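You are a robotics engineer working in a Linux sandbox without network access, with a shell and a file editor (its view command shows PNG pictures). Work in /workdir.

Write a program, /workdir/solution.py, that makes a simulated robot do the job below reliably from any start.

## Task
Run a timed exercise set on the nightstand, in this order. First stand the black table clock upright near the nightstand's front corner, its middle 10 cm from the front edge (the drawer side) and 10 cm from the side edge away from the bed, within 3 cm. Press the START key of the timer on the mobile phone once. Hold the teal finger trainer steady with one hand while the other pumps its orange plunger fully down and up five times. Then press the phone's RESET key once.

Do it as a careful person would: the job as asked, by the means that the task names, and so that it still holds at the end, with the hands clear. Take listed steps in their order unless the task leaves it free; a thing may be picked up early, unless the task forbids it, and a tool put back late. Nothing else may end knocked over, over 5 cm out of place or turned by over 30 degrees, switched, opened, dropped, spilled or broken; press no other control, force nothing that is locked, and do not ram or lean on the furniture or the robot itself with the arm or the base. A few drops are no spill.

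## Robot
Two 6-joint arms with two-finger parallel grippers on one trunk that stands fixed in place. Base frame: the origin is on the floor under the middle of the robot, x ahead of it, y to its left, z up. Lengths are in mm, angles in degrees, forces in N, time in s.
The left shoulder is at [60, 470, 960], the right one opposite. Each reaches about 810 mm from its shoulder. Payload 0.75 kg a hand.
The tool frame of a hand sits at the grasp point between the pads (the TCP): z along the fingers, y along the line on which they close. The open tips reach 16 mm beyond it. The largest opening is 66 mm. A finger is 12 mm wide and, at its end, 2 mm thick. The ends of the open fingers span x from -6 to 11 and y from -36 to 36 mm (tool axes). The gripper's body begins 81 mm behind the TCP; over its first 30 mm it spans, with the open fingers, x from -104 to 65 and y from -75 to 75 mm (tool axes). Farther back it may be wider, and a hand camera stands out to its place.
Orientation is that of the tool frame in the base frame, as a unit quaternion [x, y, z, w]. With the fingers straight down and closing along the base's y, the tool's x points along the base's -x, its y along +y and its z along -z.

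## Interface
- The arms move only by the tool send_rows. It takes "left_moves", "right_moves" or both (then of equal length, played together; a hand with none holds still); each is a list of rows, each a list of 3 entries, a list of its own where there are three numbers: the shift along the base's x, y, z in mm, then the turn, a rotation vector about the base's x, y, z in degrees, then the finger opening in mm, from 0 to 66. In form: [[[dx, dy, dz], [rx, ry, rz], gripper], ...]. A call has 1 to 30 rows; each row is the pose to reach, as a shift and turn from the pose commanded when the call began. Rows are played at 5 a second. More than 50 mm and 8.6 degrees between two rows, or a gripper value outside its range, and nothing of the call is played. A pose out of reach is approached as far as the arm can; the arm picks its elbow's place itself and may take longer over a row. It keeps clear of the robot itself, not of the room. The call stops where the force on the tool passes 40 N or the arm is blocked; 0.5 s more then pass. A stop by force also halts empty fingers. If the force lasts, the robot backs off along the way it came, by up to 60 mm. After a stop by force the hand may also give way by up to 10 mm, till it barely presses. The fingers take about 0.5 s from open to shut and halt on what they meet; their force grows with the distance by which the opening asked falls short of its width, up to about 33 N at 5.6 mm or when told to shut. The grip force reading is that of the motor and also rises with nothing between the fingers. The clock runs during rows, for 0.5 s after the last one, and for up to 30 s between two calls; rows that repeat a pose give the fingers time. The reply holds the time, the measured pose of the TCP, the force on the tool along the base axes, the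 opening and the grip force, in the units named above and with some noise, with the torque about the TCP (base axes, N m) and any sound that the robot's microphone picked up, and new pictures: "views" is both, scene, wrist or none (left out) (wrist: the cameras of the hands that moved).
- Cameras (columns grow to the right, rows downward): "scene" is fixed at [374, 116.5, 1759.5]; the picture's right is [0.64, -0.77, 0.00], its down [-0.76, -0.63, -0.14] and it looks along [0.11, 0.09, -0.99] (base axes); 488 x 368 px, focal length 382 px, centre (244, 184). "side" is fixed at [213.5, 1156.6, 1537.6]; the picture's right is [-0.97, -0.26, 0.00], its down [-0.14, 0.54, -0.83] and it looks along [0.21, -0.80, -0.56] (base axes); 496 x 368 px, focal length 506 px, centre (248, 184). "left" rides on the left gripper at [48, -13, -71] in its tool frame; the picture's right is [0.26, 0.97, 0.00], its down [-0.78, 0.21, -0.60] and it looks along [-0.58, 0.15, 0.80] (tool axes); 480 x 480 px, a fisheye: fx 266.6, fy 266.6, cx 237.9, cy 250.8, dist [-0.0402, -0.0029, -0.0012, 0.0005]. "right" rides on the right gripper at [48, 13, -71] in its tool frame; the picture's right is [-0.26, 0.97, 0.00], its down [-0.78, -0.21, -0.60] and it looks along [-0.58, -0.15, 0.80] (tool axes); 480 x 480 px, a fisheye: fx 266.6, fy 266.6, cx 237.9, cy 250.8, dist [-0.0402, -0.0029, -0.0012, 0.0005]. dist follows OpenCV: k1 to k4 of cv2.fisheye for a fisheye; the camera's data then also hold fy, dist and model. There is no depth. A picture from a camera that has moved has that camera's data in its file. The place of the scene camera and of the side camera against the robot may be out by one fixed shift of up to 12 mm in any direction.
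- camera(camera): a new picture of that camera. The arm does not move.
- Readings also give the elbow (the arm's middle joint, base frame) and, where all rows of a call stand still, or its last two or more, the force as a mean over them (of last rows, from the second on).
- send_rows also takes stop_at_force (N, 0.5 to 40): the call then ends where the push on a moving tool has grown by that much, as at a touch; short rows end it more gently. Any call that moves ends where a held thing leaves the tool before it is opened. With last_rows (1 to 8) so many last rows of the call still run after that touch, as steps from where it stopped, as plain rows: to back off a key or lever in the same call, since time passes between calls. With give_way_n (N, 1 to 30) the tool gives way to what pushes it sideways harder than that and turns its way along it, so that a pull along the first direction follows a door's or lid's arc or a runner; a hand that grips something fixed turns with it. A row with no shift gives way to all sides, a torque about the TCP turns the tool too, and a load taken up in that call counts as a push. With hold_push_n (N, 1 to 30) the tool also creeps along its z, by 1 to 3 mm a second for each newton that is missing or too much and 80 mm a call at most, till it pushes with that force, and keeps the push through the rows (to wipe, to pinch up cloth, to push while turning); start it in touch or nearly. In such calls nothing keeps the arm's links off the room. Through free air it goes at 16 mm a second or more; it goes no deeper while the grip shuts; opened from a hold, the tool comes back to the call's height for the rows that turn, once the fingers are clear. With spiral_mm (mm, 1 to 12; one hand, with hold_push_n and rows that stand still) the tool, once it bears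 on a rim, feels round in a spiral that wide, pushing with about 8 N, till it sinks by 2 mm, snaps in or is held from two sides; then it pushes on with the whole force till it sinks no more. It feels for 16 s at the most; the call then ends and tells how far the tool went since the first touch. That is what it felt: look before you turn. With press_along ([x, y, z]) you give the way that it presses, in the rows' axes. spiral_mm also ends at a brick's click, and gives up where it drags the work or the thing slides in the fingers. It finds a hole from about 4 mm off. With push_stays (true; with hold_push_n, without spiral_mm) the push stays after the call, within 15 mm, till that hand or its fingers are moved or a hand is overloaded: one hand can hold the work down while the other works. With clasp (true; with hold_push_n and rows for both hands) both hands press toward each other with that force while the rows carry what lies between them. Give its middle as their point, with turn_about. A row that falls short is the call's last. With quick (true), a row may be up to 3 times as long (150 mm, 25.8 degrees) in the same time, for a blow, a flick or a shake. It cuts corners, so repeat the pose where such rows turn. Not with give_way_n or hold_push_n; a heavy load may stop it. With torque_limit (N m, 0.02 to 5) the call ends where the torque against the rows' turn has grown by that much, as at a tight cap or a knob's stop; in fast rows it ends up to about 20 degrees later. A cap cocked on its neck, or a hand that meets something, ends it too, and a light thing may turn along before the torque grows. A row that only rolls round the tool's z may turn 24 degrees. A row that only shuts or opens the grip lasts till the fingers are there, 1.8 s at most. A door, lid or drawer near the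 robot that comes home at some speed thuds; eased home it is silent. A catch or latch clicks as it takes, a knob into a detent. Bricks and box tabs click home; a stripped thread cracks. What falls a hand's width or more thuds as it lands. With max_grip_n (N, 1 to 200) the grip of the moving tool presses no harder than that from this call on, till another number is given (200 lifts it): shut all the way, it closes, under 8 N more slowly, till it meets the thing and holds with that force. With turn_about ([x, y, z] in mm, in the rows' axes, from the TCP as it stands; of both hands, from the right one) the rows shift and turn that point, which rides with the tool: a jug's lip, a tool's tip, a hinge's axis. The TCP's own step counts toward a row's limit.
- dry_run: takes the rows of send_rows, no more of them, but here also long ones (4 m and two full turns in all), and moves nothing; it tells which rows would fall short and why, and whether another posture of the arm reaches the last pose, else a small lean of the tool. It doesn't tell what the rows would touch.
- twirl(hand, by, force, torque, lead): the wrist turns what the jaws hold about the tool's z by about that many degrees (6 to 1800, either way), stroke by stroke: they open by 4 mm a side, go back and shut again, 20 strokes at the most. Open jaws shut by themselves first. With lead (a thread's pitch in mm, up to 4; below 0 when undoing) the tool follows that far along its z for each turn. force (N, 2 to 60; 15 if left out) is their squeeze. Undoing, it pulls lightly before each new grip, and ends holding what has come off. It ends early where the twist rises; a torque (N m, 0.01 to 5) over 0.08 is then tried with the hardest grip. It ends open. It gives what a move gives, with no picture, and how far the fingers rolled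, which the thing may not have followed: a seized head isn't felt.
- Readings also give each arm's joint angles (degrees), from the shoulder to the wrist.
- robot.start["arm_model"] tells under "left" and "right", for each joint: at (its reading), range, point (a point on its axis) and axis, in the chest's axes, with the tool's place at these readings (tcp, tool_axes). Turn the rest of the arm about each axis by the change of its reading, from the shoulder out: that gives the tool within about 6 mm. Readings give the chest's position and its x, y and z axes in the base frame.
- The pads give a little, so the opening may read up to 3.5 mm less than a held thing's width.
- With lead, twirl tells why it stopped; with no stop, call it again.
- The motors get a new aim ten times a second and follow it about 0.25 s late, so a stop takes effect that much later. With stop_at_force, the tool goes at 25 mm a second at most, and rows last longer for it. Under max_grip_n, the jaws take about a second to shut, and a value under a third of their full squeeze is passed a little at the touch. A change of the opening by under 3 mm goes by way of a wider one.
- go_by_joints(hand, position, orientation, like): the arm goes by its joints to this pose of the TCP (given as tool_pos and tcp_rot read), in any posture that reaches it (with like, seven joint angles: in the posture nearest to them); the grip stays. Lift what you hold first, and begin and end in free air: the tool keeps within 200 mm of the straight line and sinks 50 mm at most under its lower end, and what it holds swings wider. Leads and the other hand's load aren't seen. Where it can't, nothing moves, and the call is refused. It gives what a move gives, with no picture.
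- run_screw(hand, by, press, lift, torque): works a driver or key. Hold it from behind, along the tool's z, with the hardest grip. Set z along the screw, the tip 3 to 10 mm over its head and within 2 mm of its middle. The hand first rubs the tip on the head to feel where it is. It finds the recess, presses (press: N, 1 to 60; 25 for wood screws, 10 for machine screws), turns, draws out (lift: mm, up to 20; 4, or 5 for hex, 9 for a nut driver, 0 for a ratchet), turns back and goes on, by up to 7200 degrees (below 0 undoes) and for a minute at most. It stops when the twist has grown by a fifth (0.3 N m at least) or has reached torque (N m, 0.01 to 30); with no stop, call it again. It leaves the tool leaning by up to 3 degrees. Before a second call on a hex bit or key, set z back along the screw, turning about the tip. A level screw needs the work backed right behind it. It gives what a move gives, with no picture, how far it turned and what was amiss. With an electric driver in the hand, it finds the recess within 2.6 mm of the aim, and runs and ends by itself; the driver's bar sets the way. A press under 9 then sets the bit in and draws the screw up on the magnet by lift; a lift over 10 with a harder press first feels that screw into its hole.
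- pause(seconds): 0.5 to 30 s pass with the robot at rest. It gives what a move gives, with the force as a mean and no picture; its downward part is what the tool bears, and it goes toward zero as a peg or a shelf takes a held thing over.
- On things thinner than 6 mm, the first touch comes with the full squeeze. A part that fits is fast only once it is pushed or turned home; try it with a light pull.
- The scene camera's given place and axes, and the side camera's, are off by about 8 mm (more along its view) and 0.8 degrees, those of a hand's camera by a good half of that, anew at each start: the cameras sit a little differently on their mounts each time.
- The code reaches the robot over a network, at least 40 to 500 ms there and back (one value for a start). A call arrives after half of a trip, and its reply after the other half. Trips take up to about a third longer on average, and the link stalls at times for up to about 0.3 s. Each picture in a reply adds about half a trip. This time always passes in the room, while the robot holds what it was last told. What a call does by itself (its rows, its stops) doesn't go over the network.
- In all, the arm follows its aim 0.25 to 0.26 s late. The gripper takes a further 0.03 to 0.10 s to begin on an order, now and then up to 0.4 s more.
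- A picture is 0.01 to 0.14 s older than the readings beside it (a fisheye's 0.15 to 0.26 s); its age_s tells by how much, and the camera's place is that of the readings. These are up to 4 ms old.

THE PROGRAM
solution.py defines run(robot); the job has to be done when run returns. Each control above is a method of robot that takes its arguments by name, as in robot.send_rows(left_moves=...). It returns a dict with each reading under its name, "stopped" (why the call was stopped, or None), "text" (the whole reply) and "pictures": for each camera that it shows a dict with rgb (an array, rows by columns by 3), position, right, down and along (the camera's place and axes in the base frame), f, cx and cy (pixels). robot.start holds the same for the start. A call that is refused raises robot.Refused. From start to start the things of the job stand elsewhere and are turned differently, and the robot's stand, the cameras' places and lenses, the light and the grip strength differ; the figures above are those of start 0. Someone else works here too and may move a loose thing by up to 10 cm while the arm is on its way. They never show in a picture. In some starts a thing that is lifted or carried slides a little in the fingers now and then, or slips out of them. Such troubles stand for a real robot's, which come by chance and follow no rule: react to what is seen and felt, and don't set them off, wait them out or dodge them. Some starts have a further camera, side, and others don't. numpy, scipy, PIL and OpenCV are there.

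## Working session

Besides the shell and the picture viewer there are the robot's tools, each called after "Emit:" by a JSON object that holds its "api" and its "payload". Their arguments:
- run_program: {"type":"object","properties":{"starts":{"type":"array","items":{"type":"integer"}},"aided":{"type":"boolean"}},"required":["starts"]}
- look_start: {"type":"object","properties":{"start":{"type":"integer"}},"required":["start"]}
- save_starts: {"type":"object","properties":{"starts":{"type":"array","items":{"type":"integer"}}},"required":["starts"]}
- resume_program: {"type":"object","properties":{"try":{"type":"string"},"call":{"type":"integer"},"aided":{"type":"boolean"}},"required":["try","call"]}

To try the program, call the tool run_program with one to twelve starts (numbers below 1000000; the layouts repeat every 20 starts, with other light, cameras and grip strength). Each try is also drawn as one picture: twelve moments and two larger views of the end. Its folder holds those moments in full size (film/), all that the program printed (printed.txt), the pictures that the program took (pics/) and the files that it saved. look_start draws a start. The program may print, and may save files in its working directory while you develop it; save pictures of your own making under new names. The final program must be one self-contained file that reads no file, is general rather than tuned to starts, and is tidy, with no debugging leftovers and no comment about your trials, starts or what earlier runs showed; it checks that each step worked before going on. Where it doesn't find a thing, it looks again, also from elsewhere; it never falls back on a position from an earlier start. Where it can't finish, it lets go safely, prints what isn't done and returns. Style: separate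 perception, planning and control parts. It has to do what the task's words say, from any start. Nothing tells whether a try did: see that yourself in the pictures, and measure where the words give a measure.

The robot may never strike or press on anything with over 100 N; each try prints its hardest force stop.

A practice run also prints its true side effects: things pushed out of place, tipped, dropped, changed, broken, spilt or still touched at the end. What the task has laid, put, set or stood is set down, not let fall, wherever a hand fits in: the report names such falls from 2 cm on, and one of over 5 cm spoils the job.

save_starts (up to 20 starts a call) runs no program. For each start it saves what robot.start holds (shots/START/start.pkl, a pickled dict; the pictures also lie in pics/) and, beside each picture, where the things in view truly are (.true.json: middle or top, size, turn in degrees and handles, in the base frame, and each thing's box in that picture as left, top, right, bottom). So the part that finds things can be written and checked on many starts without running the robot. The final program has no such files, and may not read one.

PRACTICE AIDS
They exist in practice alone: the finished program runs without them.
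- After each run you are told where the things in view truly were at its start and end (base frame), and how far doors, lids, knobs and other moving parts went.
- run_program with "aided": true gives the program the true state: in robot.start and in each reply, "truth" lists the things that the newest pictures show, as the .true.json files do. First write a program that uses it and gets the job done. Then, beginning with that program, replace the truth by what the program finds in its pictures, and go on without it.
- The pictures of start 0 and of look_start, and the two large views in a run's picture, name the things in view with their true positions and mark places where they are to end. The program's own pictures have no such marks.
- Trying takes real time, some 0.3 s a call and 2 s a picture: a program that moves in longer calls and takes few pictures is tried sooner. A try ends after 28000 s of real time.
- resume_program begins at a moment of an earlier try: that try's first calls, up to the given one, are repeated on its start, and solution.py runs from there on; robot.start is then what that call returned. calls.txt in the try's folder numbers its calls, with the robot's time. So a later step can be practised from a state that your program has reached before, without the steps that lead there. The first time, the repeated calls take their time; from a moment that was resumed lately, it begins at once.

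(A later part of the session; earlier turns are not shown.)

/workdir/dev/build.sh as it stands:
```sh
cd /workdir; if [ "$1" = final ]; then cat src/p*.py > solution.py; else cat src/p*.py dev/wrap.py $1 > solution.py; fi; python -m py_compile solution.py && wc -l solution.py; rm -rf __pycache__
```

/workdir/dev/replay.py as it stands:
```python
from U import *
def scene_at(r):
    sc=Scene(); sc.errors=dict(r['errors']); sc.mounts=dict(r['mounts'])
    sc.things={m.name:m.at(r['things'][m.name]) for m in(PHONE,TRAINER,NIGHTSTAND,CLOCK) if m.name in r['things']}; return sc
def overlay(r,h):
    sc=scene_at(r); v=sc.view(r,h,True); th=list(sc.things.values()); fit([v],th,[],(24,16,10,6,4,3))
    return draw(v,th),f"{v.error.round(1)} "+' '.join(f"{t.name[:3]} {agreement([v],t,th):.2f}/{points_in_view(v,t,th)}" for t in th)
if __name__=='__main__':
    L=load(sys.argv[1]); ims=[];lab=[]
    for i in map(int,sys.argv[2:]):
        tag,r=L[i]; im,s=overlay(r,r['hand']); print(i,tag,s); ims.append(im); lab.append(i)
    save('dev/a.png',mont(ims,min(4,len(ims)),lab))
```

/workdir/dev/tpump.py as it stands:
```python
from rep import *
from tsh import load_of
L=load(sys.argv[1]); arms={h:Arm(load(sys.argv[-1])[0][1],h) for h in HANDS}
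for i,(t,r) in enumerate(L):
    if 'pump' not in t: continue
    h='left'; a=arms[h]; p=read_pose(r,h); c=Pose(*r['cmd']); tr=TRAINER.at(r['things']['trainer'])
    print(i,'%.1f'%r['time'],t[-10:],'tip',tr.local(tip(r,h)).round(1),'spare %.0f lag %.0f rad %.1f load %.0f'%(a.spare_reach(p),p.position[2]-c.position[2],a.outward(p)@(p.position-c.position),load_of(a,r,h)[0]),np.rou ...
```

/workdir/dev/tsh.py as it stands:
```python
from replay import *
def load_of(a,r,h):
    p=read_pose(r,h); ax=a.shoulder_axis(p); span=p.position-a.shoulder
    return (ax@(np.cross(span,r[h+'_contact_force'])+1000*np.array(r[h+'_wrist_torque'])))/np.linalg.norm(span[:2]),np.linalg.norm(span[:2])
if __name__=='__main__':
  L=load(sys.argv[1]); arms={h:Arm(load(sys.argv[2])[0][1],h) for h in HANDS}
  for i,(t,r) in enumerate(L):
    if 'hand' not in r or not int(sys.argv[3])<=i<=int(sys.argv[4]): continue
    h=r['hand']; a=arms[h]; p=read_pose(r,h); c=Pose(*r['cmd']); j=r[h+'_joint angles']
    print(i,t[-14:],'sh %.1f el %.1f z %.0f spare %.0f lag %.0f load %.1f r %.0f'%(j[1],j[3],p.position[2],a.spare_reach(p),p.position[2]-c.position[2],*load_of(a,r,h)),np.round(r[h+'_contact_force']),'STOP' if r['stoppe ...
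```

```bash
cd /workdir; python dev/tpump.py 042_start87/ 037_start87/; python dev/counter.py 042
```

```text
1 130.7 /pump/deep tip [-1.  -1.  51.7] spare 84 lag 17 rad 8.3 load 13 [-3.  3. 14.] 13.6 | R [-7. -6. 13.] 770.3 
2 131.7 /sink/deep tip [-1.2 -1.2 50.3] spare 84 lag 21 rad 10.4 load 20 [ 4. -3. 19.] 15.0 | R [-6. -6. 13.] 770.3 
3 132.6 /sink/deep tip [-1.1 -1.3 50.2] spare 84 lag 27 rad 12.4 load 17 [-9.  9. 20.] 15.0 | R [-6. -5. 14.] 770.2 
4 134.1 swing/deep tip [-2.6 -5.4 78.8] spare 84 lag -33 rad -8.7 load -6 [ 1. -1. -7.] -0.0 | R [-3. -3. 13.] 770.3 
5 136.1 /pump/deep tip [-2.2 -3.3 55.7] spare 84 lag 75 rad 29.8 load 6 [0. 1. 6.] 9.7 | R [-7. -5.  2.] 770.5 STOP
6 137.6 ainer/bear tip [-2.1 -3.4 56. ] spare 84 lag 40 rad -33.5 load 5 [1. 0. 5.] 9.3 | R [-4. -4. 12.] 770.4 
7 138.6 /sink/deep tip [-2.3 -3.4 56.1] spare 84 lag -14 rad -3.4 load 8 [-3.  4.  9.] 9.1 | R [-4. -4. 12.] 770.3 
8 139.5 /sink/deep tip [-2.3 -3.3 56.1] spare 83 lag -8 rad -1.8 load 8 [-10.   9.  12.] 9.1 | R [-3. -3. 13.] 770.3 
9 140.4 /sink/deep tip [-2.4 -3.4 55.1] spare 83 lag -3 rad 1.2 load 14 [ 2. -0. 14.] 10.2 | R [-3. -3. 14.] 770.3 
10 141.5 /sink/deep tip [-2.1 -3.5 51.5] spare 83 lag -0 rad 2.7 load 10 [-10.  10.  13.] 13.7 | R [-4. -3. 13.] 770.3 
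11 142.4 /sink/deep tip [-2.2 -3.4 50.2] spare 83 lag 4 rad 5.7 load 19 [ 6. -4. 18.] 15.0 | R [-3. -4. 14.] 770.3 
12 143.4 /sink/deep tip [-2.2 -3.4 50.2] spare 83 lag 10 rad 7.4 load 18 [-9.  9. 21.] 15.0 | R [-2. -3. 13.] 770.3 
13 144.9 swing/deep tip [-3.7 -6.2 71. ] spare 85 lag -41 rad -8.7 load -3 [ 13. -12.  -7.] -0.0 | R [ 1. -1. 13.] 770.4 
14 146.5 /pump/deep tip [-2.7 -5.1 50.1] spare 83 lag 7 rad 8.1 load 15 [-1.  1. 16.] 15.0 | R [ 0. -0. 13.] 770.3 
15 148.0 swing/deep tip [-3.1 -6.6 69.7] spare 85 lag -42 rad -8.6 load -2 [ 13. -11.  -6.] -0.0 | R [ 1. -1. 13.] 770.3 
16 149.9 /pump/deep tip [-2.5 -6.3 54.4] spare 83 lag 56 rad 23.7 load 8 [ 2. -1.  7.] 11.1 | R [-7. -4.  2.] 770.4 STOP
17 151.5 ainer/bear tip [-2.4 -6.4 54.8] spare 82 lag 39 rad -30.5 load 7 [-3.  4.  8.] 10.4 | R [-9. -7. 16.] 770.3 
18 152.4 /sink/deep tip [-2.7 -6.6 55.1] spare 82 lag -14 rad -3.1 load 11 [ 4. -2. 11.] 10.1 | R [-8. -6. 15.] 770.2 
19 153.4 /sink/deep tip [-2.6 -6.7 55.6] spare 82 lag -7 rad -1.6 load 5 [-17.  14.  10.] 9.6 | R [-8. -7. 15.] 770.3 
20 154.3 /sink/deep tip [-2.7 -6.6 53.8] spare 83 lag -3 rad 2.5 load 10 [-6.  6. 12.] 11.1 | R [-8. -6. 16.] 770.3 
21 155.2 /sink/deep tip [-2.8 -6.7 52.1] spare 84 lag 1 rad 4.7 load 15 [ 5. -4. 15.] 12.9 | R [-8. -6. 15.] 770.3 
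22 156.2 /sink/deep tip [-2.8 -6.3 49.8] spare 84 lag 5 rad 6.1 load 13 [-7.  7. 15.] 15.0 | R [-6. -6. 16.] 770.4 
23 157.1 /sink/deep tip [-2.8 -6.4 49.6] spare 84 lag 11 rad 8.8 load 21 [ 5. -3. 20.] 15.0 | R [-6. -5. 14.] 770.3 
24 158.7 swing/deep tip [-3.8 -9.9 70.2] spare 85 lag -41 rad -7.3 load -3 [10. -7. -6.] -0.0 | R [-5. -5. 14.] 770.4 
25 160.2 /pump/deep tip [-3.2 -7.8 50.4] spare 85 lag 9 rad 9.1 load 16 [ 2. -2. 15.] 14.6 | R [-5. -4. 14.] 770.4 
26 161.2 /sink/deep tip [-3.2 -7.9 49.9] spare 85 lag 14 rad 11.0 load 20 [ 6. -4. 19.] 15.0 | R [-5. -4. 15.] 770.4 
27 162.7 swing/deep tip [-3.3 -9.1 69.2] spare 85 lag -43 rad -8.3 load -7 [ 4. -3. -9.] -0.0 | R [-4. -3. 14.] 770.4 Traceback (most recent call last):
  File "/workdir/dev/counter.py", line 22, in <module>
    for im in faces(d[5:]+'/'): ims.append(im); lab.append(d.split('start')[1])
              ~~~~~^^^^^^^^^^^
  File "/workdir/dev/counter.py", line 8, in faces
    sc=scene_at(r if 'trainer' in r['things'] else L[last][1]); v=sc.view(r,c,c in HANDS); th=list(sc.things.values()); tr=sc.things['trainer']
                                  ~^^^^^^^^^^
KeyError: 'things'
```

View /workdir/dev/a.png

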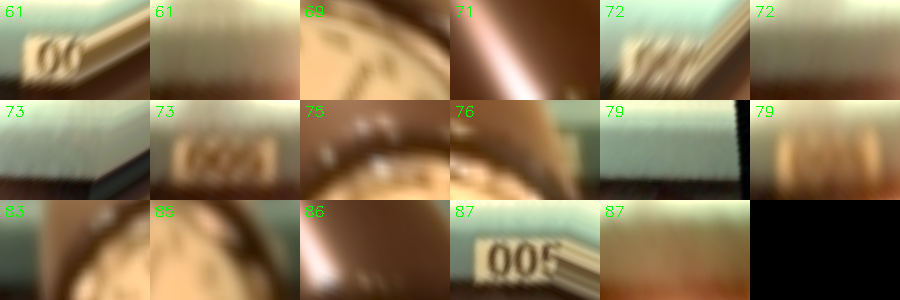

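```bash
cd /workdir && sh dev/build.sh && wc -l solution.py src/*.py && ls
```

```text
1330 solution.py
  1330 solution.py
    69 src/p0_head.py
   327 src/p1_vision.py
   236 src/p2_scene.py
   193 src/p3_plan.py
   216 src/p4_control.py
   256 src/p5_job.py
  2627 total
dev
pics
runs
shots
solution.py
src
start0
```

```bash
cd /workdir && cat src/p0_head.py src/p1_vision.py
```

```text
"""Runs a timed exercise set on a nightstand with a two-armed robot.

Lengths are in mm, angles in degrees, forces in N.
"""
import contextlib
import functools
import itertools

import cv2
import numpy as np
from scipy.spatial import ConvexHull
from scipy.spatial.distance import cdist
from scipy.spatial.transform import Rotation

HANDS = ('left', 'right')
UP = np.array([0., 0., 1.])
TOP_HEIGHT = 735.
FISHEYE_RADIUS = 275
WORK_AREA = (520., 80.)
SEEN = 0.4


class Failure(Exception):
    """A step of the job cannot be done."""


def unit(vectors):
    return vectors / (np.linalg.norm(vectors, axis=-1, keepdims=True) + 1e-12)


def rotation(vector):
    return cv2.Rodrigues(np.radians(np.asarray(vector, float)))[0]


def turn_between(old, new):
    return Rotation.from_matrix(new @ old.T).as_rotvec(degrees=True)


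def yawed(angle):
    return rotation((0, 0, angle))


def wrapped(angle, period=360):
    return (angle + period / 2) % period - period / 2


class Pose:
    """A place and the three axes (as columns) of a frame."""

    def __init__(self, position, axes):
        self.position, self.axes = np.array(position, float), axes

    def world(self, points):
        return np.asarray(points, float) @ self.axes.T + self.position

    def local(self, points):
        return (np.asarray(points, float) - self.position) @ self.axes

    def moved(self, shift, turn=(0, 0, 0)):
        return Pose(self.position + shift, rotation(turn) @ self.axes)

    def to(self, other):
        """The shift and the turn that lead from this pose to the other."""
        return other.position - self.position, turn_between(self.axes, other.axes)

    def line_to(self, other, count):
        """That many evenly spaced poses on the way to the other, which is the last of them."""
        shift, turn = self.to(other)
        return [self.moved(shift * k / count, turn * k / count) for k in range(1, count + 1)]


# =============================================================================
# Perception: pictures, and outline models fitted to them
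# =============================================================================

# Ways in which the inside of an outline differs from its surroundings, as weights on R, G, B.
CONTRASTS = {
    'bright': [(.33, .33, .33)],
    'dark': [(-.33, -.33, -.33)],
    'screen': [(-.25, .2, .7)],
    'teal': [(-1.4, 1.2, .4)],
    'orange': [(1., -.35, -.35), (.15, .1, .05)],
    'lacquer': [(-.45, -.45, -.45), (.25, .25, .25)],
    'tabletop': [(-.33, -.33, -.33), (-.6, -1., 2.2)],
}
DIRECTIONS = 16


class Part:
    """A piece of a thing: a convex 'solid', a flat 'patch' or an open 'line'.

    Corners of patches and lines run counter-clockwise as seen. A 'slab' is a patch of which only
    those edges count that the camera sees from the inner side."""

    def __init__(self, kind, corners, contrast=None):
        self.kind, self.corners, self.contrast = kind, np.array(corners, float), contrast
        if kind == 'solid':
            self.faces = np.unique(ConvexHull(self.corners).equations.round(3), axis=0)
        else:
            self.normal = unit(np.cross(self.corners, np.roll(self.corners, -1, 0)).sum(0))

    def rim(self, eye):
        """The outline seen from eye as a counter-clockwise path; None if it is turned away."""
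        rays = self.corners - eye
        along = unit(rays.mean(0))
        if self.kind == 'line':
            return self.corners
        if self.kind != 'solid':
            return np.vstack([self.corners, self.corners[:1]]) if along @ self.normal < -0.2 else None
        if (rays @ along).min() < 1:
            return None
        across = unit(np.cross(along, np.eye(3)[np.argmin(abs(along))]))
        seen = rays @ np.stack([across, np.cross(across, along)], 1) / (rays @ along)[:, None]
        order = cv2.convexHull(np.float32(1000 * seen), returnPoints=False).ravel()
        return self.corners[[*order, order[0]]]

    def distance(self, points):
        """How far the points lie outside this solid, at the least."""
        return (points @ self.faces[:, :3].T + self.faces[:, 3]).max(-1)

    def hides(self, points, eye):
        """Which of the points lie behind or in this solid, seen from eye."""
        height = points @ self.faces[:, :3].T + self.faces[:, 3] + 0.7
        rate = (eye - points) @ self.faces[:, :3].T
        crossing = -height / np.where(abs(rate) < 1e-9, 1e-9, rate)
        enter = np.where(rate < 0, crossing, 0).max(1).clip(0)
        return enter < np.where(rate >= 0, crossing, 1).min(1)


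class Thing:
    """A model standing on the tabletop; pose is its x, y and turn."""

    def __init__(self, name, parts, pose=(0, 0, 0), symmetry=360):
        self.name, self.parts, self.symmetry = name, parts, symmetry
        self.pose = np.array(pose, float)

    def at(self, pose):
        return Thing(self.name, self.parts, pose, self.symmetry)

    def world(self, points):
        return np.asarray(points, float) @ yawed(self.pose[2]).T + (*self.pose[:2], TOP_HEIGHT)

    def local(self, points):
        return (np.asarray(points, float) - (*self.pose[:2], TOP_HEIGHT)) @ yawed(self.pose[2])


class View:
    """A picture and its camera.

    error (shift, then turn about pivot) corrects the camera's pose; it is believed to lie within
    doubt of expected."""

    def __init__(self, picture, position, axes, pivot, expected, doubt):
        self.image = cv2.GaussianBlur(np.float32(picture['rgb']), (0, 0), 0.6)
        self.level = cv2.GaussianBlur(self.image.mean(2), (0, 0), 4) + 20
        self.focal, self.centre = picture['f'], np.array([picture['cx'], picture['cy']])
        self.distortion = picture['dist'] if picture.get('model') == 'fisheye' else None
        self.position, self.axes, self.pivot = position, axes, pivot
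        self.expected, self.doubt = np.array(expected, float), np.array(doubt, float)
        self.error = self.expected.copy()
        self.usable = np.zeros(self.level.shape, np.uint8)
        self.usable[3:-3, 3:-3] = 1
        if self.distortion is not None:
            rows, columns = np.indices(self.level.shape)
            self.usable[np.hypot(columns - self.centre[0], rows - self.centre[1]) > FISHEYE_RADIUS] = 0

    def pose(self, error=None):
        error = self.error if error is None else error
        turn = rotation(error[3:])
        return self.pivot + error[:3] + turn @ (self.position - self.pivot), turn @ self.axes

    def project(self, points, error=None):
        position, axes = self.pose(error)
        ray = (points - position) @ axes
        if self.distortion is None:
            return ray[..., :2] / np.maximum(ray[..., 2:], 1) * self.focal + self.centre
        radius = np.hypot(ray[..., 0], ray[..., 1]) + 1e-9
        angle = np.arctan2(radius, ray[..., 2])
        bend = np.polyval([*self.distortion[::-1], 1], np.minimum(angle, 1.5) ** 2)
        return ray[..., :2] * (self.focal * angle * bend / radius)[..., None] + self.centre

    def index(self, pixels):
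        rows, columns = self.level.shape
        return (pixels[..., 1] + .5).clip(0, rows - 1).astype(int), (pixels[..., 0] + .5).clip(0, columns - 1).astype(int)

    def colours(self, pixels):
        return cv2.remap(self.image, np.float32(pixels), None, cv2.INTER_LINEAR, borderMode=cv2.BORDER_REPLICATE)

    def blank(self, points, margin):
        """Leave out the part of the picture that the hull of these points covers."""
        position, axes = self.pose()
        points = points[(points - position) @ axes[:, 2] > -10]
        if len(points):
            hull = cv2.convexHull(self.project(points).clip(-2000, 2000).astype(np.int32))
            cv2.fillConvexPoly(self.usable, hull, 0)
            cv2.polylines(self.usable, [hull], True, 0, 2 * margin)

    def edge_map(self, contrast, spread):
        """Per direction, how clear an edge of this contrast lies within spread pixels (0 to 255)."""
        maps = np.zeros((DIRECTIONS, *self.level.shape), np.uint8)
        for weights in CONTRASTS[contrast]:
            feature = cv2.GaussianBlur(self.image @ np.float32(weights), (0, 0), 0.7)
            dx, dy = (-cv2.Sobel(feature, cv2.CV_32F, *order) / 3 / self.level for order in ((1, 0), (0, 1)))
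            size = np.hypot(dx, dy) + 1e-6
            clear = 255 * clarity(size) * self.usable
            for k, angle in enumerate(np.arange(DIRECTIONS) * 2 * np.pi / DIRECTIONS):
                cosine = np.maximum((dx * float(np.cos(angle)) + dy * float(np.sin(angle))) / size, 0)
                maps[k] = np.maximum(maps[k], clear * np.square(np.square(np.square(cosine))))
        disc = cv2.getStructuringElement(cv2.MORPH_ELLIPSE, (2 * spread + 1,) * 2)
        maps = np.array([cv2.GaussianBlur(cv2.dilate(layer, disc), (0, 0), spread / 2) for layer in maps])
        maps[:, self.usable == 0] = 77
        return maps


def clarity(step):
    """Maps a colour step, relative to the local brightness, to 0..1."""
    return step ** 2 / (step ** 2 + 0.17 ** 2)


def outline(view, thing, others=(), spacing=4):
    """Unhidden points on the thing's outlines, their tangents (its own frame) and contrasts."""
    eye = view.pose()[0]
    own_eye = thing.local(eye)
    points, tangents, contrasts = [np.zeros((0, 3))], [np.zeros((0, 3))], []
    for part in thing.parts:
        rim = part.rim(own_eye) if part.contrast else None
        if rim is None:
            continue
        sides = np.diff(rim, axis=0)
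        ends = np.cumsum(np.linalg.norm(sides, axis=1))
        step = max(spacing * np.linalg.norm(rim.mean(0) - own_eye) / view.focal, ends[-1] / 200)
        run = np.arange(step / 2, ends[-1], step)
        side = np.searchsorted(ends, run)
        tangent = unit(sides[side])
        point = rim[side] + sides[side] - tangent * (ends[side] - run)[:, None]
        shown = np.ones(len(run), bool)
        if part.kind == 'slab':
            shown = ((own_eye - point) * np.cross(tangent, part.normal)).sum(1) < 30
        for solid in thing.parts:
            if solid is not part and solid.kind == 'solid':
                shown &= ~solid.hides(point, own_eye)
        for other in others:
            for solid in other.parts:
                if other.name != thing.name and solid.kind == 'solid':
                    shown &= ~solid.hides(other.local(thing.world(point)), other.local(eye))
        points.append(point[shown])
        tangents.append(tangent[shown])
        contrasts += [part.contrast] * int(shown.sum())
    return np.concatenate(points), np.concatenate(tangents), np.array(contrasts, str)


def in_picture(view, points, tangents):
    """Pixels of outline points, and the outward normals there."""
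    pixels = view.project(points)
    along = unit(view.project(points + 0.1 * tangents) - pixels)
    return pixels, np.stack([-along[..., 1], along[..., 0]], -1)


def nearest_edges(view, pixels, normals, contrasts, reach):
    """For each pixel, the offset along its normal of the best edge within reach, and its clarity."""
    offsets = np.arange(-reach - 1.5, reach + 1.6, 0.5)
    lines = pixels[:, None] + normals[:, None] * offsets[:, None]
    along = normals[:, None, ::-1] * (1, -1)
    profile = sum(view.colours(lines + k * along) for k in (-1.5, 0, 1.5)) / 3
    step = (profile[:, :-4] - profile[:, 4:]) * 1.3 / view.level[view.index(pixels)][:, None, None]
    response = np.zeros(step.shape[:2])
    for contrast in set(contrasts):
        chosen = contrasts == contrast
        response[chosen] = (step[chosen] @ np.transpose(CONTRASTS[contrast])).max(2)
    before, peak, after = response[:, :-2], response[:, 1:-1], response[:, 2:]
    offsets = offsets[3:-3]
    clear = clarity(peak) * (peak > np.maximum(before, 0)) * (peak >= after) * view.usable[view.index(lines[:, 3:-3])]
    best = (clear * np.sqrt(abs(peak)) ** 0.5 * np.exp(-(offsets / reach) ** 2)).argmax(1)
    pick = np.arange(len(best)), best
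    bend = np.maximum(2 * peak[pick] - before[pick] - after[pick], 1e-6)
    return offsets[best] + (0.25 * (after[pick] - before[pick]) / bend).clip(-.25, .25), clear[pick]


def matched_outline(view, thing, others, reach):
    """The usable outline points (own frame), their pixels and normals, edge offsets and clarities."""
    points, tangents, contrasts = outline(view, thing, others)
    pixels, normals = in_picture(view, thing.world(points), tangents @ yawed(thing.pose[2]).T)
    shown = view.usable[view.index(pixels)] > 0
    if shown.sum() < 4:
        return None
    edges = nearest_edges(view, pixels[shown], normals[shown], contrasts[shown], reach)
    return points[shown], pixels[shown], normals[shown], *edges


def fit(views, things, free, reaches=(8, 6, 4, 3, 2.5, 2.5), others=()):
    """Adjusts the views' errors and the poses of the free things till the outlines lie on edges."""
    size = 6 * len(views) + 3 * len(free)
    for reach in reaches:
        rows, offsets, clarities = [np.zeros((0, size))], [[]], [[]]
        for v, view in enumerate(views):
            for thing in things:
                match = matched_outline(view, thing, [*things, *others], reach)
                if match is None:
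                    continue
                points, pixels, normals, offset, clear = match
                moved = {6 * v + k: view.project(thing.world(points), view.error + 0.01 * np.eye(6)[k]) for k in range(6)}
                for k in range(3 if thing in free else 0):
                    nudged = thing.at(thing.pose + 0.01 * np.eye(3)[k])
                    moved[6 * len(views) + 3 * free.index(thing) + k] = view.project(nudged.world(points))
                rows.append(np.zeros((len(points), size)))
                for column, shifted in moved.items():
                    rows[-1][:, column] = ((shifted - pixels) * normals).sum(1) / 0.01
                offsets.append(offset)
                clarities.append(clear)
        rows, offsets, clarities = map(np.concatenate, (rows, offsets, clarities))
        stiffness = np.concatenate([view.doubt for view in views] + [[30., 30., 20.]] * len(free)) ** -2.
        pull = np.concatenate([view.expected - view.error for view in views] + [np.zeros(3 * len(free))])
        change, scale = np.zeros(size), reach / 3
        for _ in range(5):
            weights = clarities / (1 + ((offsets - rows @ change) / scale) ** 2) / (2 + 2 * scale ** 2)
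            change = np.linalg.solve(rows.T * weights @ rows + np.diag(stiffness), rows.T * weights @ offsets + stiffness * pull)
        for v, view in enumerate(views):
            view.error = view.error + change[6 * v:6 * v + 6]
        for thing, step in zip(free, change[6 * len(views):].reshape(-1, 3)):
            thing.pose = thing.pose + step


def agreement(views, thing, others=()):
    """The share of the thing's outline that lies on a clear edge; little outline in view counts less."""
    found, count = 0., 12
    for view in views:
        slack = max(1.8, 1.3 * view.focal / max(80, np.linalg.norm(view.pose()[0] - thing.world((0, 0, 30)))))
        match = matched_outline(view, thing, others, round(slack + 1))
        if match is not None:
            found += (match[4] * np.exp(-(match[3] / slack) ** 2)).sum()
            count += len(match[4])
    return found / count


def points_in_view(view, thing, others):
    return view.usable[view.index(view.project(thing.world(outline(view, thing, others)[0])))].sum()


def align(view, things):
    """Fits the view to the things as they stand, from several turns unless the first is good."""
    weights = [min(points_in_view(view, thing, things), 80) + 1 for thing in things]
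    results = []
    for turn in np.vstack([np.zeros(3), 4 * np.eye(3), -4 * np.eye(3)]):
        view.error = view.expected + np.r_[0, 0, 0, turn]
        fit([view], things, [], (24, 16, 10, 6, 4))
        results.append((np.average([agreement([view], thing, things) for thing in things], weights=weights), view.error))
        if results[-1][0] > 0.5:
            break
    view.error = max(results, key=lambda result: result[0])[1]


def candidates(views, thing, middle, radius, turns, step, count):
    """The most promising distinct poses of the thing within radius of middle."""
    tiles = int(np.ceil(radius / 70))
    centres = (np.arange(tiles) * 2 + 1 - tiles) * radius / tiles
    within = np.arange(-radius / tiles + step / 2, radius / tiles, step)
    grid = np.stack(np.meshgrid(within, within, [0.]), -1).reshape(-1, 3)
    poses, scores, edge_map = [], [], functools.lru_cache(None)(View.edge_map)
    for x, y, turn in itertools.product(centres, centres, turns):
        guess = thing.at((middle[0] + x, middle[1] + y, turn))
        total, used = np.zeros(len(grid)), 4
        for view in views:
            distance = np.linalg.norm(view.pose()[0] - guess.world((0, 0, 0)))
            spread = 2 ** int(np.clip(np.round(np.log2(0.6 * step * view.focal / distance)), 1, 3))
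            points, tangents, contrasts = outline(view, guess, spacing=9)
            points, tangents = guess.world(points), tangents @ yawed(turn).T
            normals = in_picture(view, points, tangents)[1]
            direction = np.round(np.arctan2(normals[:, 1], normals[:, 0]) * DIRECTIONS / 2 / np.pi).astype(int)
            for contrast in set(contrasts):
                chosen = contrasts == contrast
                rows, columns = view.index(view.project(points[chosen] + grid[:, None]))
                total += edge_map(view, contrast, spread)[direction[chosen] % DIRECTIONS, rows, columns].sum(1)
            used += len(points)
        poses.append(guess.pose + grid)
        scores.append(total / used)
    poses, scores, best = np.concatenate(poses), np.concatenate(scores), []
    for _ in range(count):
        best.append(poses[scores.argmax()])
        close = np.linalg.norm(poses[:, :2] - best[-1][:2], axis=1) < 2 * step
        scores[close & (abs(wrapped(poses[:, 2] - best[-1][2], thing.symmetry)) < 25)] = -1
    return best


def best_fit(views, thing, poses, others=(), reaches=(10, 7, 5, 3, 2.5, 2.5)):
    """Fits from each pose and keeps the best: returns the placed thing and its agreement."""
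    initial, results = [view.error for view in views], []
    for pose in poses:
        guess = thing.at(pose)
        fit(views, [guess, *others], [guess], reaches)
        results.append((agreement(views, guess, others), guess, [view.error for view in views]))
        for view, error in zip(views, initial):
            view.error = error
    score, guess, errors = max(results, key=lambda result: result[0])
    for view, error in zip(views, errors):
        view.error = error
    return guess, score
```

```bash
cd /workdir && cat src/p2_scene.py
```

```text
# =============================================================================
# Perception: the things on the nightstand, and where they and the hands are
# =============================================================================

def oblong(length, width, radius=0., middle=(0, 0)):
    angles = np.radians(np.linspace(0, 90, 4 if radius else 1))
    corner = np.stack([length / 2 + radius * (np.cos(angles) - 1), width / 2 + radius * (np.sin(angles) - 1)], 1)
    return np.vstack([corner, corner[::-1] * (-1, 1), -corner, corner[::-1] * (1, -1)]) + middle


def circle(radius, stop=345):
    angles = np.radians(np.arange(0, stop + 1, 15))
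    return radius * np.stack([np.cos(angles), np.sin(angles)], 1)


def level(shape, *heights):
    return [(x, y, z) for z in heights for x, y in shape]


def upright(shape, *depths):
    return [(x, y, z) for y in depths for x, z in shape]


def block(xs, ys, zs):
    return list(itertools.product(xs, ys, zs))


def filled(corners, steps=5):
    """The corners and points on all the lines between them."""
    corners, share = np.asarray(corners, float), np.linspace(0, 1, steps)[:, None, None, None]
    return np.unique((corners[:, None] * share + corners * (1 - share)).reshape(-1, 3).round(1), axis=0)


# The nightstand's x runs along its front edge toward the bed, its y toward the drawer side.
TOP_SIZE = np.array([621., 541.])
NIGHTSTAND = Thing('nightstand', [Part('slab', level(oblong(*TOP_SIZE), 0), 'tabletop')], symmetry=180)

SCREEN_MIDDLE = np.array([-5., 0., 9.5])
KEYS = {'START': np.array([52.7, -14.1, 10.5]), 'RESET': np.array([52.7, 14.1, 10.5])}
BAR_END = np.array([31., -14.2, 9.5])  # on the timer's bar, dark only while the time is full
PHONE = Thing('phone', [Part('patch', level(oblong(94.9, 54.9), 0) + SCREEN_MIDDLE, 'screen'),
                        *(Part('patch', level(oblong(11.3, 22.3), -0.5) + key, 'bright') for key in KEYS.values()),
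                        Part('solid', level(oblong(134, 67), 0, 9))])

TRAINER_TOP, PLUNGER_TOP, PLUNGER_TRAVEL = 34., 64., 15.
TRAINER = Thing('trainer', [Part('solid', level(oblong(73.6, 93.3, 7), 7.5, 28.5) + level(oblong(62.5, 82.2, 1.5), 34), 'teal'),
                            Part('solid', level(circle(21.9), 57, 61.6), 'orange')], symmetry=180)

CLOCK_HEIGHT = 133.
CLOCK_ARCH = [*circle(41.5, 180) + (0, 90.8), (-41.5, 18.2), (41.5, 18.2)]
CLOCK = Thing('clock', [Part('solid', level(oblong(90.8, 57, 3), 1, 18.2), 'bright'),
                        Part('solid', upright(CLOCK_ARCH, -22.9, 22.9), 'lacquer')], symmetry=180)

# One finger in the tool frame, with y counted outward from its pad.
FINGER_EDGES = [(18.2, 16.2, -22), (10.5, 0, 16), (0.1, 0, 16), (-13.4, 3.6, -23)]
FINGER_SHAPES = [[(10.5, 0, 16), (0, 0, 16), (-26, 0, -60), (-26, 30, -60), (22, 23, -38), (22, 0, -38)],
                 block((10, 33), (0, 30), (-47, -60)) + block((-26, 25), (0, 32), (-78,))]
# The rest of a hand: rail, hand camera, camera bracket and motor.
BODY_SHAPES = [block((-28, 38), (-75, 75), (-81, -111)), block((35, 66), (-30, 30), (-56, -105)),
               block((-104, -28), (-25, 25), (-81, -140)), block((-35, 35), (-32, 32), (-111, -215))]


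def finger(points, gap, side):
    return (np.asarray(points, float) + (0, gap / 2, 0)) * (1, side, 1)


def finger_shapes(gap):
    return [finger(shape, gap, side) for shape in FINGER_SHAPES for side in (-1, 1)]


def camera_pose(picture):
    axes = Rotation.from_matrix(np.stack([picture['right'], picture['down'], picture['along']], 1))
    return np.array(picture['position'], float), axes.as_matrix()


def read_pose(reply, hand):
    return Pose(np.array(reply[hand + '_tool_pos'], float), Rotation.from_quat(reply[hand + '_tcp_rot']).as_matrix())


def finger_view(reply, hand, edges):
    """The hand camera's view in the tool frame, and the fingers' edges as a thing in it."""
    picture, tool, gap = reply['pictures'][hand], read_pose(reply, hand), reply[hand + '_finger_gap']
    position, axes = camera_pose(picture)
    position = tool.local(position) + TOP_HEIGHT * UP
    view = View(picture, position, tool.axes.T @ axes, position, np.zeros(6), [4, 4, 4, .3, .3, .3])
    return view, Thing('fingers', [Part('line', finger(edges, gap, side)[::side], 'dark') for side in (-1, 1)])


def camera_mount(opened, shut, hand):
    """How far the hand's camera sits off its mount, and how well that explains the open and the shut fingers."""
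    view, fingers = finger_view(opened, hand, FINGER_EDGES)
    shut_view, shut_fingers = finger_view(shut, hand, FINGER_EDGES[:2])
    results = []
    for shift in block(range(-12, 13, 6), range(-12, 13, 6), range(-18, 19, 6)):
        view.error = np.r_[shift, 0., 0., 0.]
        fit([view], [fingers], [], (12, 8, 5, 3, 2.5, 2.5))
        shut_view.error = view.error
        results.append((view.error, np.sqrt(agreement([view], fingers) * agreement([shut_view], shut_fingers))))
    mount, score = max(results, key=lambda result: result[1])
    shut_view.error, shut_view.expected, shut_view.doubt = mount, mount, shut_view.doubt / 4
    fit([shut_view], [shut_fingers], [], (3, 2.5))
    return shut_view.error, score


def search(views, model, middle, radius, turns, others=(), step=12):
    """The best placing of the model within radius of middle, and its agreement with the views."""
    return best_fit(views, model, candidates(views, model, middle, radius, turns, step, 4), others)


def align_on_phone(views):
    """Finds the phone's lit screen in each view, and shifts the views till they agree on its place."""
    phones, scores = zip(*(search([view], PHONE, WORK_AREA, 280, range(0, 180, 12)) for view in views))
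    places, trust = np.array([phone.pose[:2] for phone in phones]), np.where(np.array(scores) > SEEN, scores, 0)
    backed = (np.linalg.norm(places[:, None] - places, axis=2) < 90) * trust
    chosen = np.argmax(backed.sum(1) + [0.1 / view.doubt[3] for view in views] * (trust > 0))
    best = phones[chosen]
    for view, phone, backing in zip(views, phones, backed[chosen]):
        turn = yawed(wrapped(best.pose[2] - phone.pose[2], 180))
        pivot = best.world(SCREEN_MIDDLE) + turn @ (view.pivot + view.error[:3] - phone.world(SCREEN_MIDDLE))
        aligned = np.r_[pivot - view.pivot, turn_between(np.eye(3), turn @ rotation(view.error[3:]))]
        view.error = aligned if backing else view.expected.copy()
    return best_fit(views, PHONE, [best.pose, (*best.world(2 * SCREEN_MIDDLE)[:2], best.pose[2] + 180)])[0]


def find_all(views):
    things = [align_on_phone(views)]
    for model, radius, turns in ((TRAINER, 280, range(0, 180, 15)), (NIGHTSTAND, 210, range(13, 78, 4)),
                                 (CLOCK, 350, range(0, 180, 15))):
        things.append(search(views, model, things[0].pose, radius, turns, things)[0])
        fit(views, things, things, (6, 4, 3))
    return things


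def share_seen(views, thing, things):
    """The agreement in the two views that show the thing best."""
    return np.mean(sorted(agreement([view], thing, things) for view in views)[-2:])


def is_missing(view, thing, things):
    """Whether a loose thing should be in plain view and is not."""
    plain = thing.name != 'nightstand' and points_in_view(view, thing, things) > 60
    return plain and agreement([view], thing, things) < 0.2


def has_moved(view, thing, others):
    """Whether the thing fits the view badly, or clearly better somewhere else."""
    score = agreement([view], thing, others)
    if not 0.25 < score < 0.6:
        return score <= 0.25
    rival, rival_score = search([view], thing, thing.pose, 110, thing.pose[2] + np.array([-12, 0, 12]), others, step=7)
    return rival_score > score + 0.08 and np.linalg.norm(rival.pose[:2] - thing.pose[:2]) > 5


def bar_is_full(view, phone):
    """Whether the timer's bar reaches its end; None if that spot is hidden or washed out."""
    patch = np.stack(np.meshgrid(np.arange(-3.5, 3.6, .5), np.arange(-3, 3.1, .5), [0]), -1)[:, :, 0]
    pixels = view.project(phone.world(BAR_END + patch))
    if not view.usable[view.index(pixels)].all():
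        return None
    red = view.colours(pixels)[..., 0]
    if np.percentile(red.min(0), 25) < 0.7 * red.max():
        return True
    return False if red.min() < 245 else None


class Scene:
    """Where the things are, and how far each hand truly lies from its readings."""

    def __init__(self):
        self.things = {}
        self.mounts = {hand: np.zeros(6) for hand in HANDS}
        self.errors = {hand: np.zeros(6) for hand in HANDS}

    def true_pose(self, reading, hand):
        return reading.moved(self.errors[hand][:3], self.errors[hand][3:])

    def reading_for(self, pose, hand):
        return pose.moved(-self.errors[hand][:3], -self.errors[hand][3:])

    def view(self, reply, camera, tracking=False):
        """The camera's picture with the hands left out. In tracking, a hand's error changes little."""
        picture = reply['pictures'][camera]
        position, axes = camera_pose(picture)
        if camera in HANDS:
            tool, mount = read_pose(reply, camera), self.mounts[camera]
            belief = (self.errors[camera], [5, 5, 5, 2, 2, 2]) if tracking else (np.zeros(6), [6, 6, 6, 3, 3, 3])
            view = View(picture, position + tool.axes @ mount[:3], rotation(tool.axes @ mount[3:]) @ axes, tool.position, *belief)
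        else:
            view = View(picture, position, axes, position, np.zeros(6), [9, 9, 11, .6, .6, .6])
        for hand in HANDS:
            shapes, tool = finger_shapes(reply[hand + '_finger_gap']), read_pose(reply, hand)
            if hand == camera:
                tool = tool.moved(view.error[:3], view.error[3:])
            else:
                shapes, tool = shapes + BODY_SHAPES, self.true_pose(tool, hand)
            for shape in shapes:
                view.blank(tool.world(filled(shape)), 4)
        return view

    def survey(self, replies):
        """Finds all things afresh in the cameras' replies. Returns the names of those not seen."""
        views = {camera: self.view(reply, camera) for camera, reply in replies.items()}
        things = find_all(list(views.values()))
        self.things = {thing.name: thing for thing in things if share_seen(views.values(), thing, things) > SEEN}
        for hand in HANDS:
            self.errors[hand] = views[hand].error
        return [thing.name for thing in things if thing.name not in self.things]

    def track(self, reply, hand, name):
        """Refines the hand's error and the named thing's place; False if things are not as known."""
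        view = self.view(reply, hand, tracking=True)
        things = {thing.name: thing.at(thing.pose) for thing in self.things.values()}
        wanted, others = things[name], [thing for thing in things.values() if thing.name != name]
        align(view, [wanted, *others])
        fit([view], [wanted, *others], [wanted], (10, 6, 4, 3, 2.5))
        error = view.error
        if any(is_missing(view, thing, things.values()) for thing in others) or has_moved(view, wanted, others):
            return False
        self.things, self.errors[hand] = things, error
        return True

    def clock_slide(self, reply, hand, taken):
        """How far the clock has slid down in the fingers, since the hand gripped it at the pose taken."""
        view, clock, scores = self.view(reply, hand), self.things['clock'], {}
        unmoved = np.concatenate(read_pose(reply, hand).to(taken))
        for guess in range(0, 100, 6):
            view.expected = view.error = unmoved + (0, 0, guess, 0, 0, 0)
            fit([view], [clock], [], (16, 10, 6, 4, 3))
            scores[view.error[2] - unmoved[2]] = agreement([view], clock)
        return max(scores, key=scores.get)

    def timer_is_full(self, reply, hand):
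        """Reads the timer's bar in a picture in which the phone has been tracked."""
        return bar_is_full(self.view(reply, hand, tracking=True), self.things['phone'])
```

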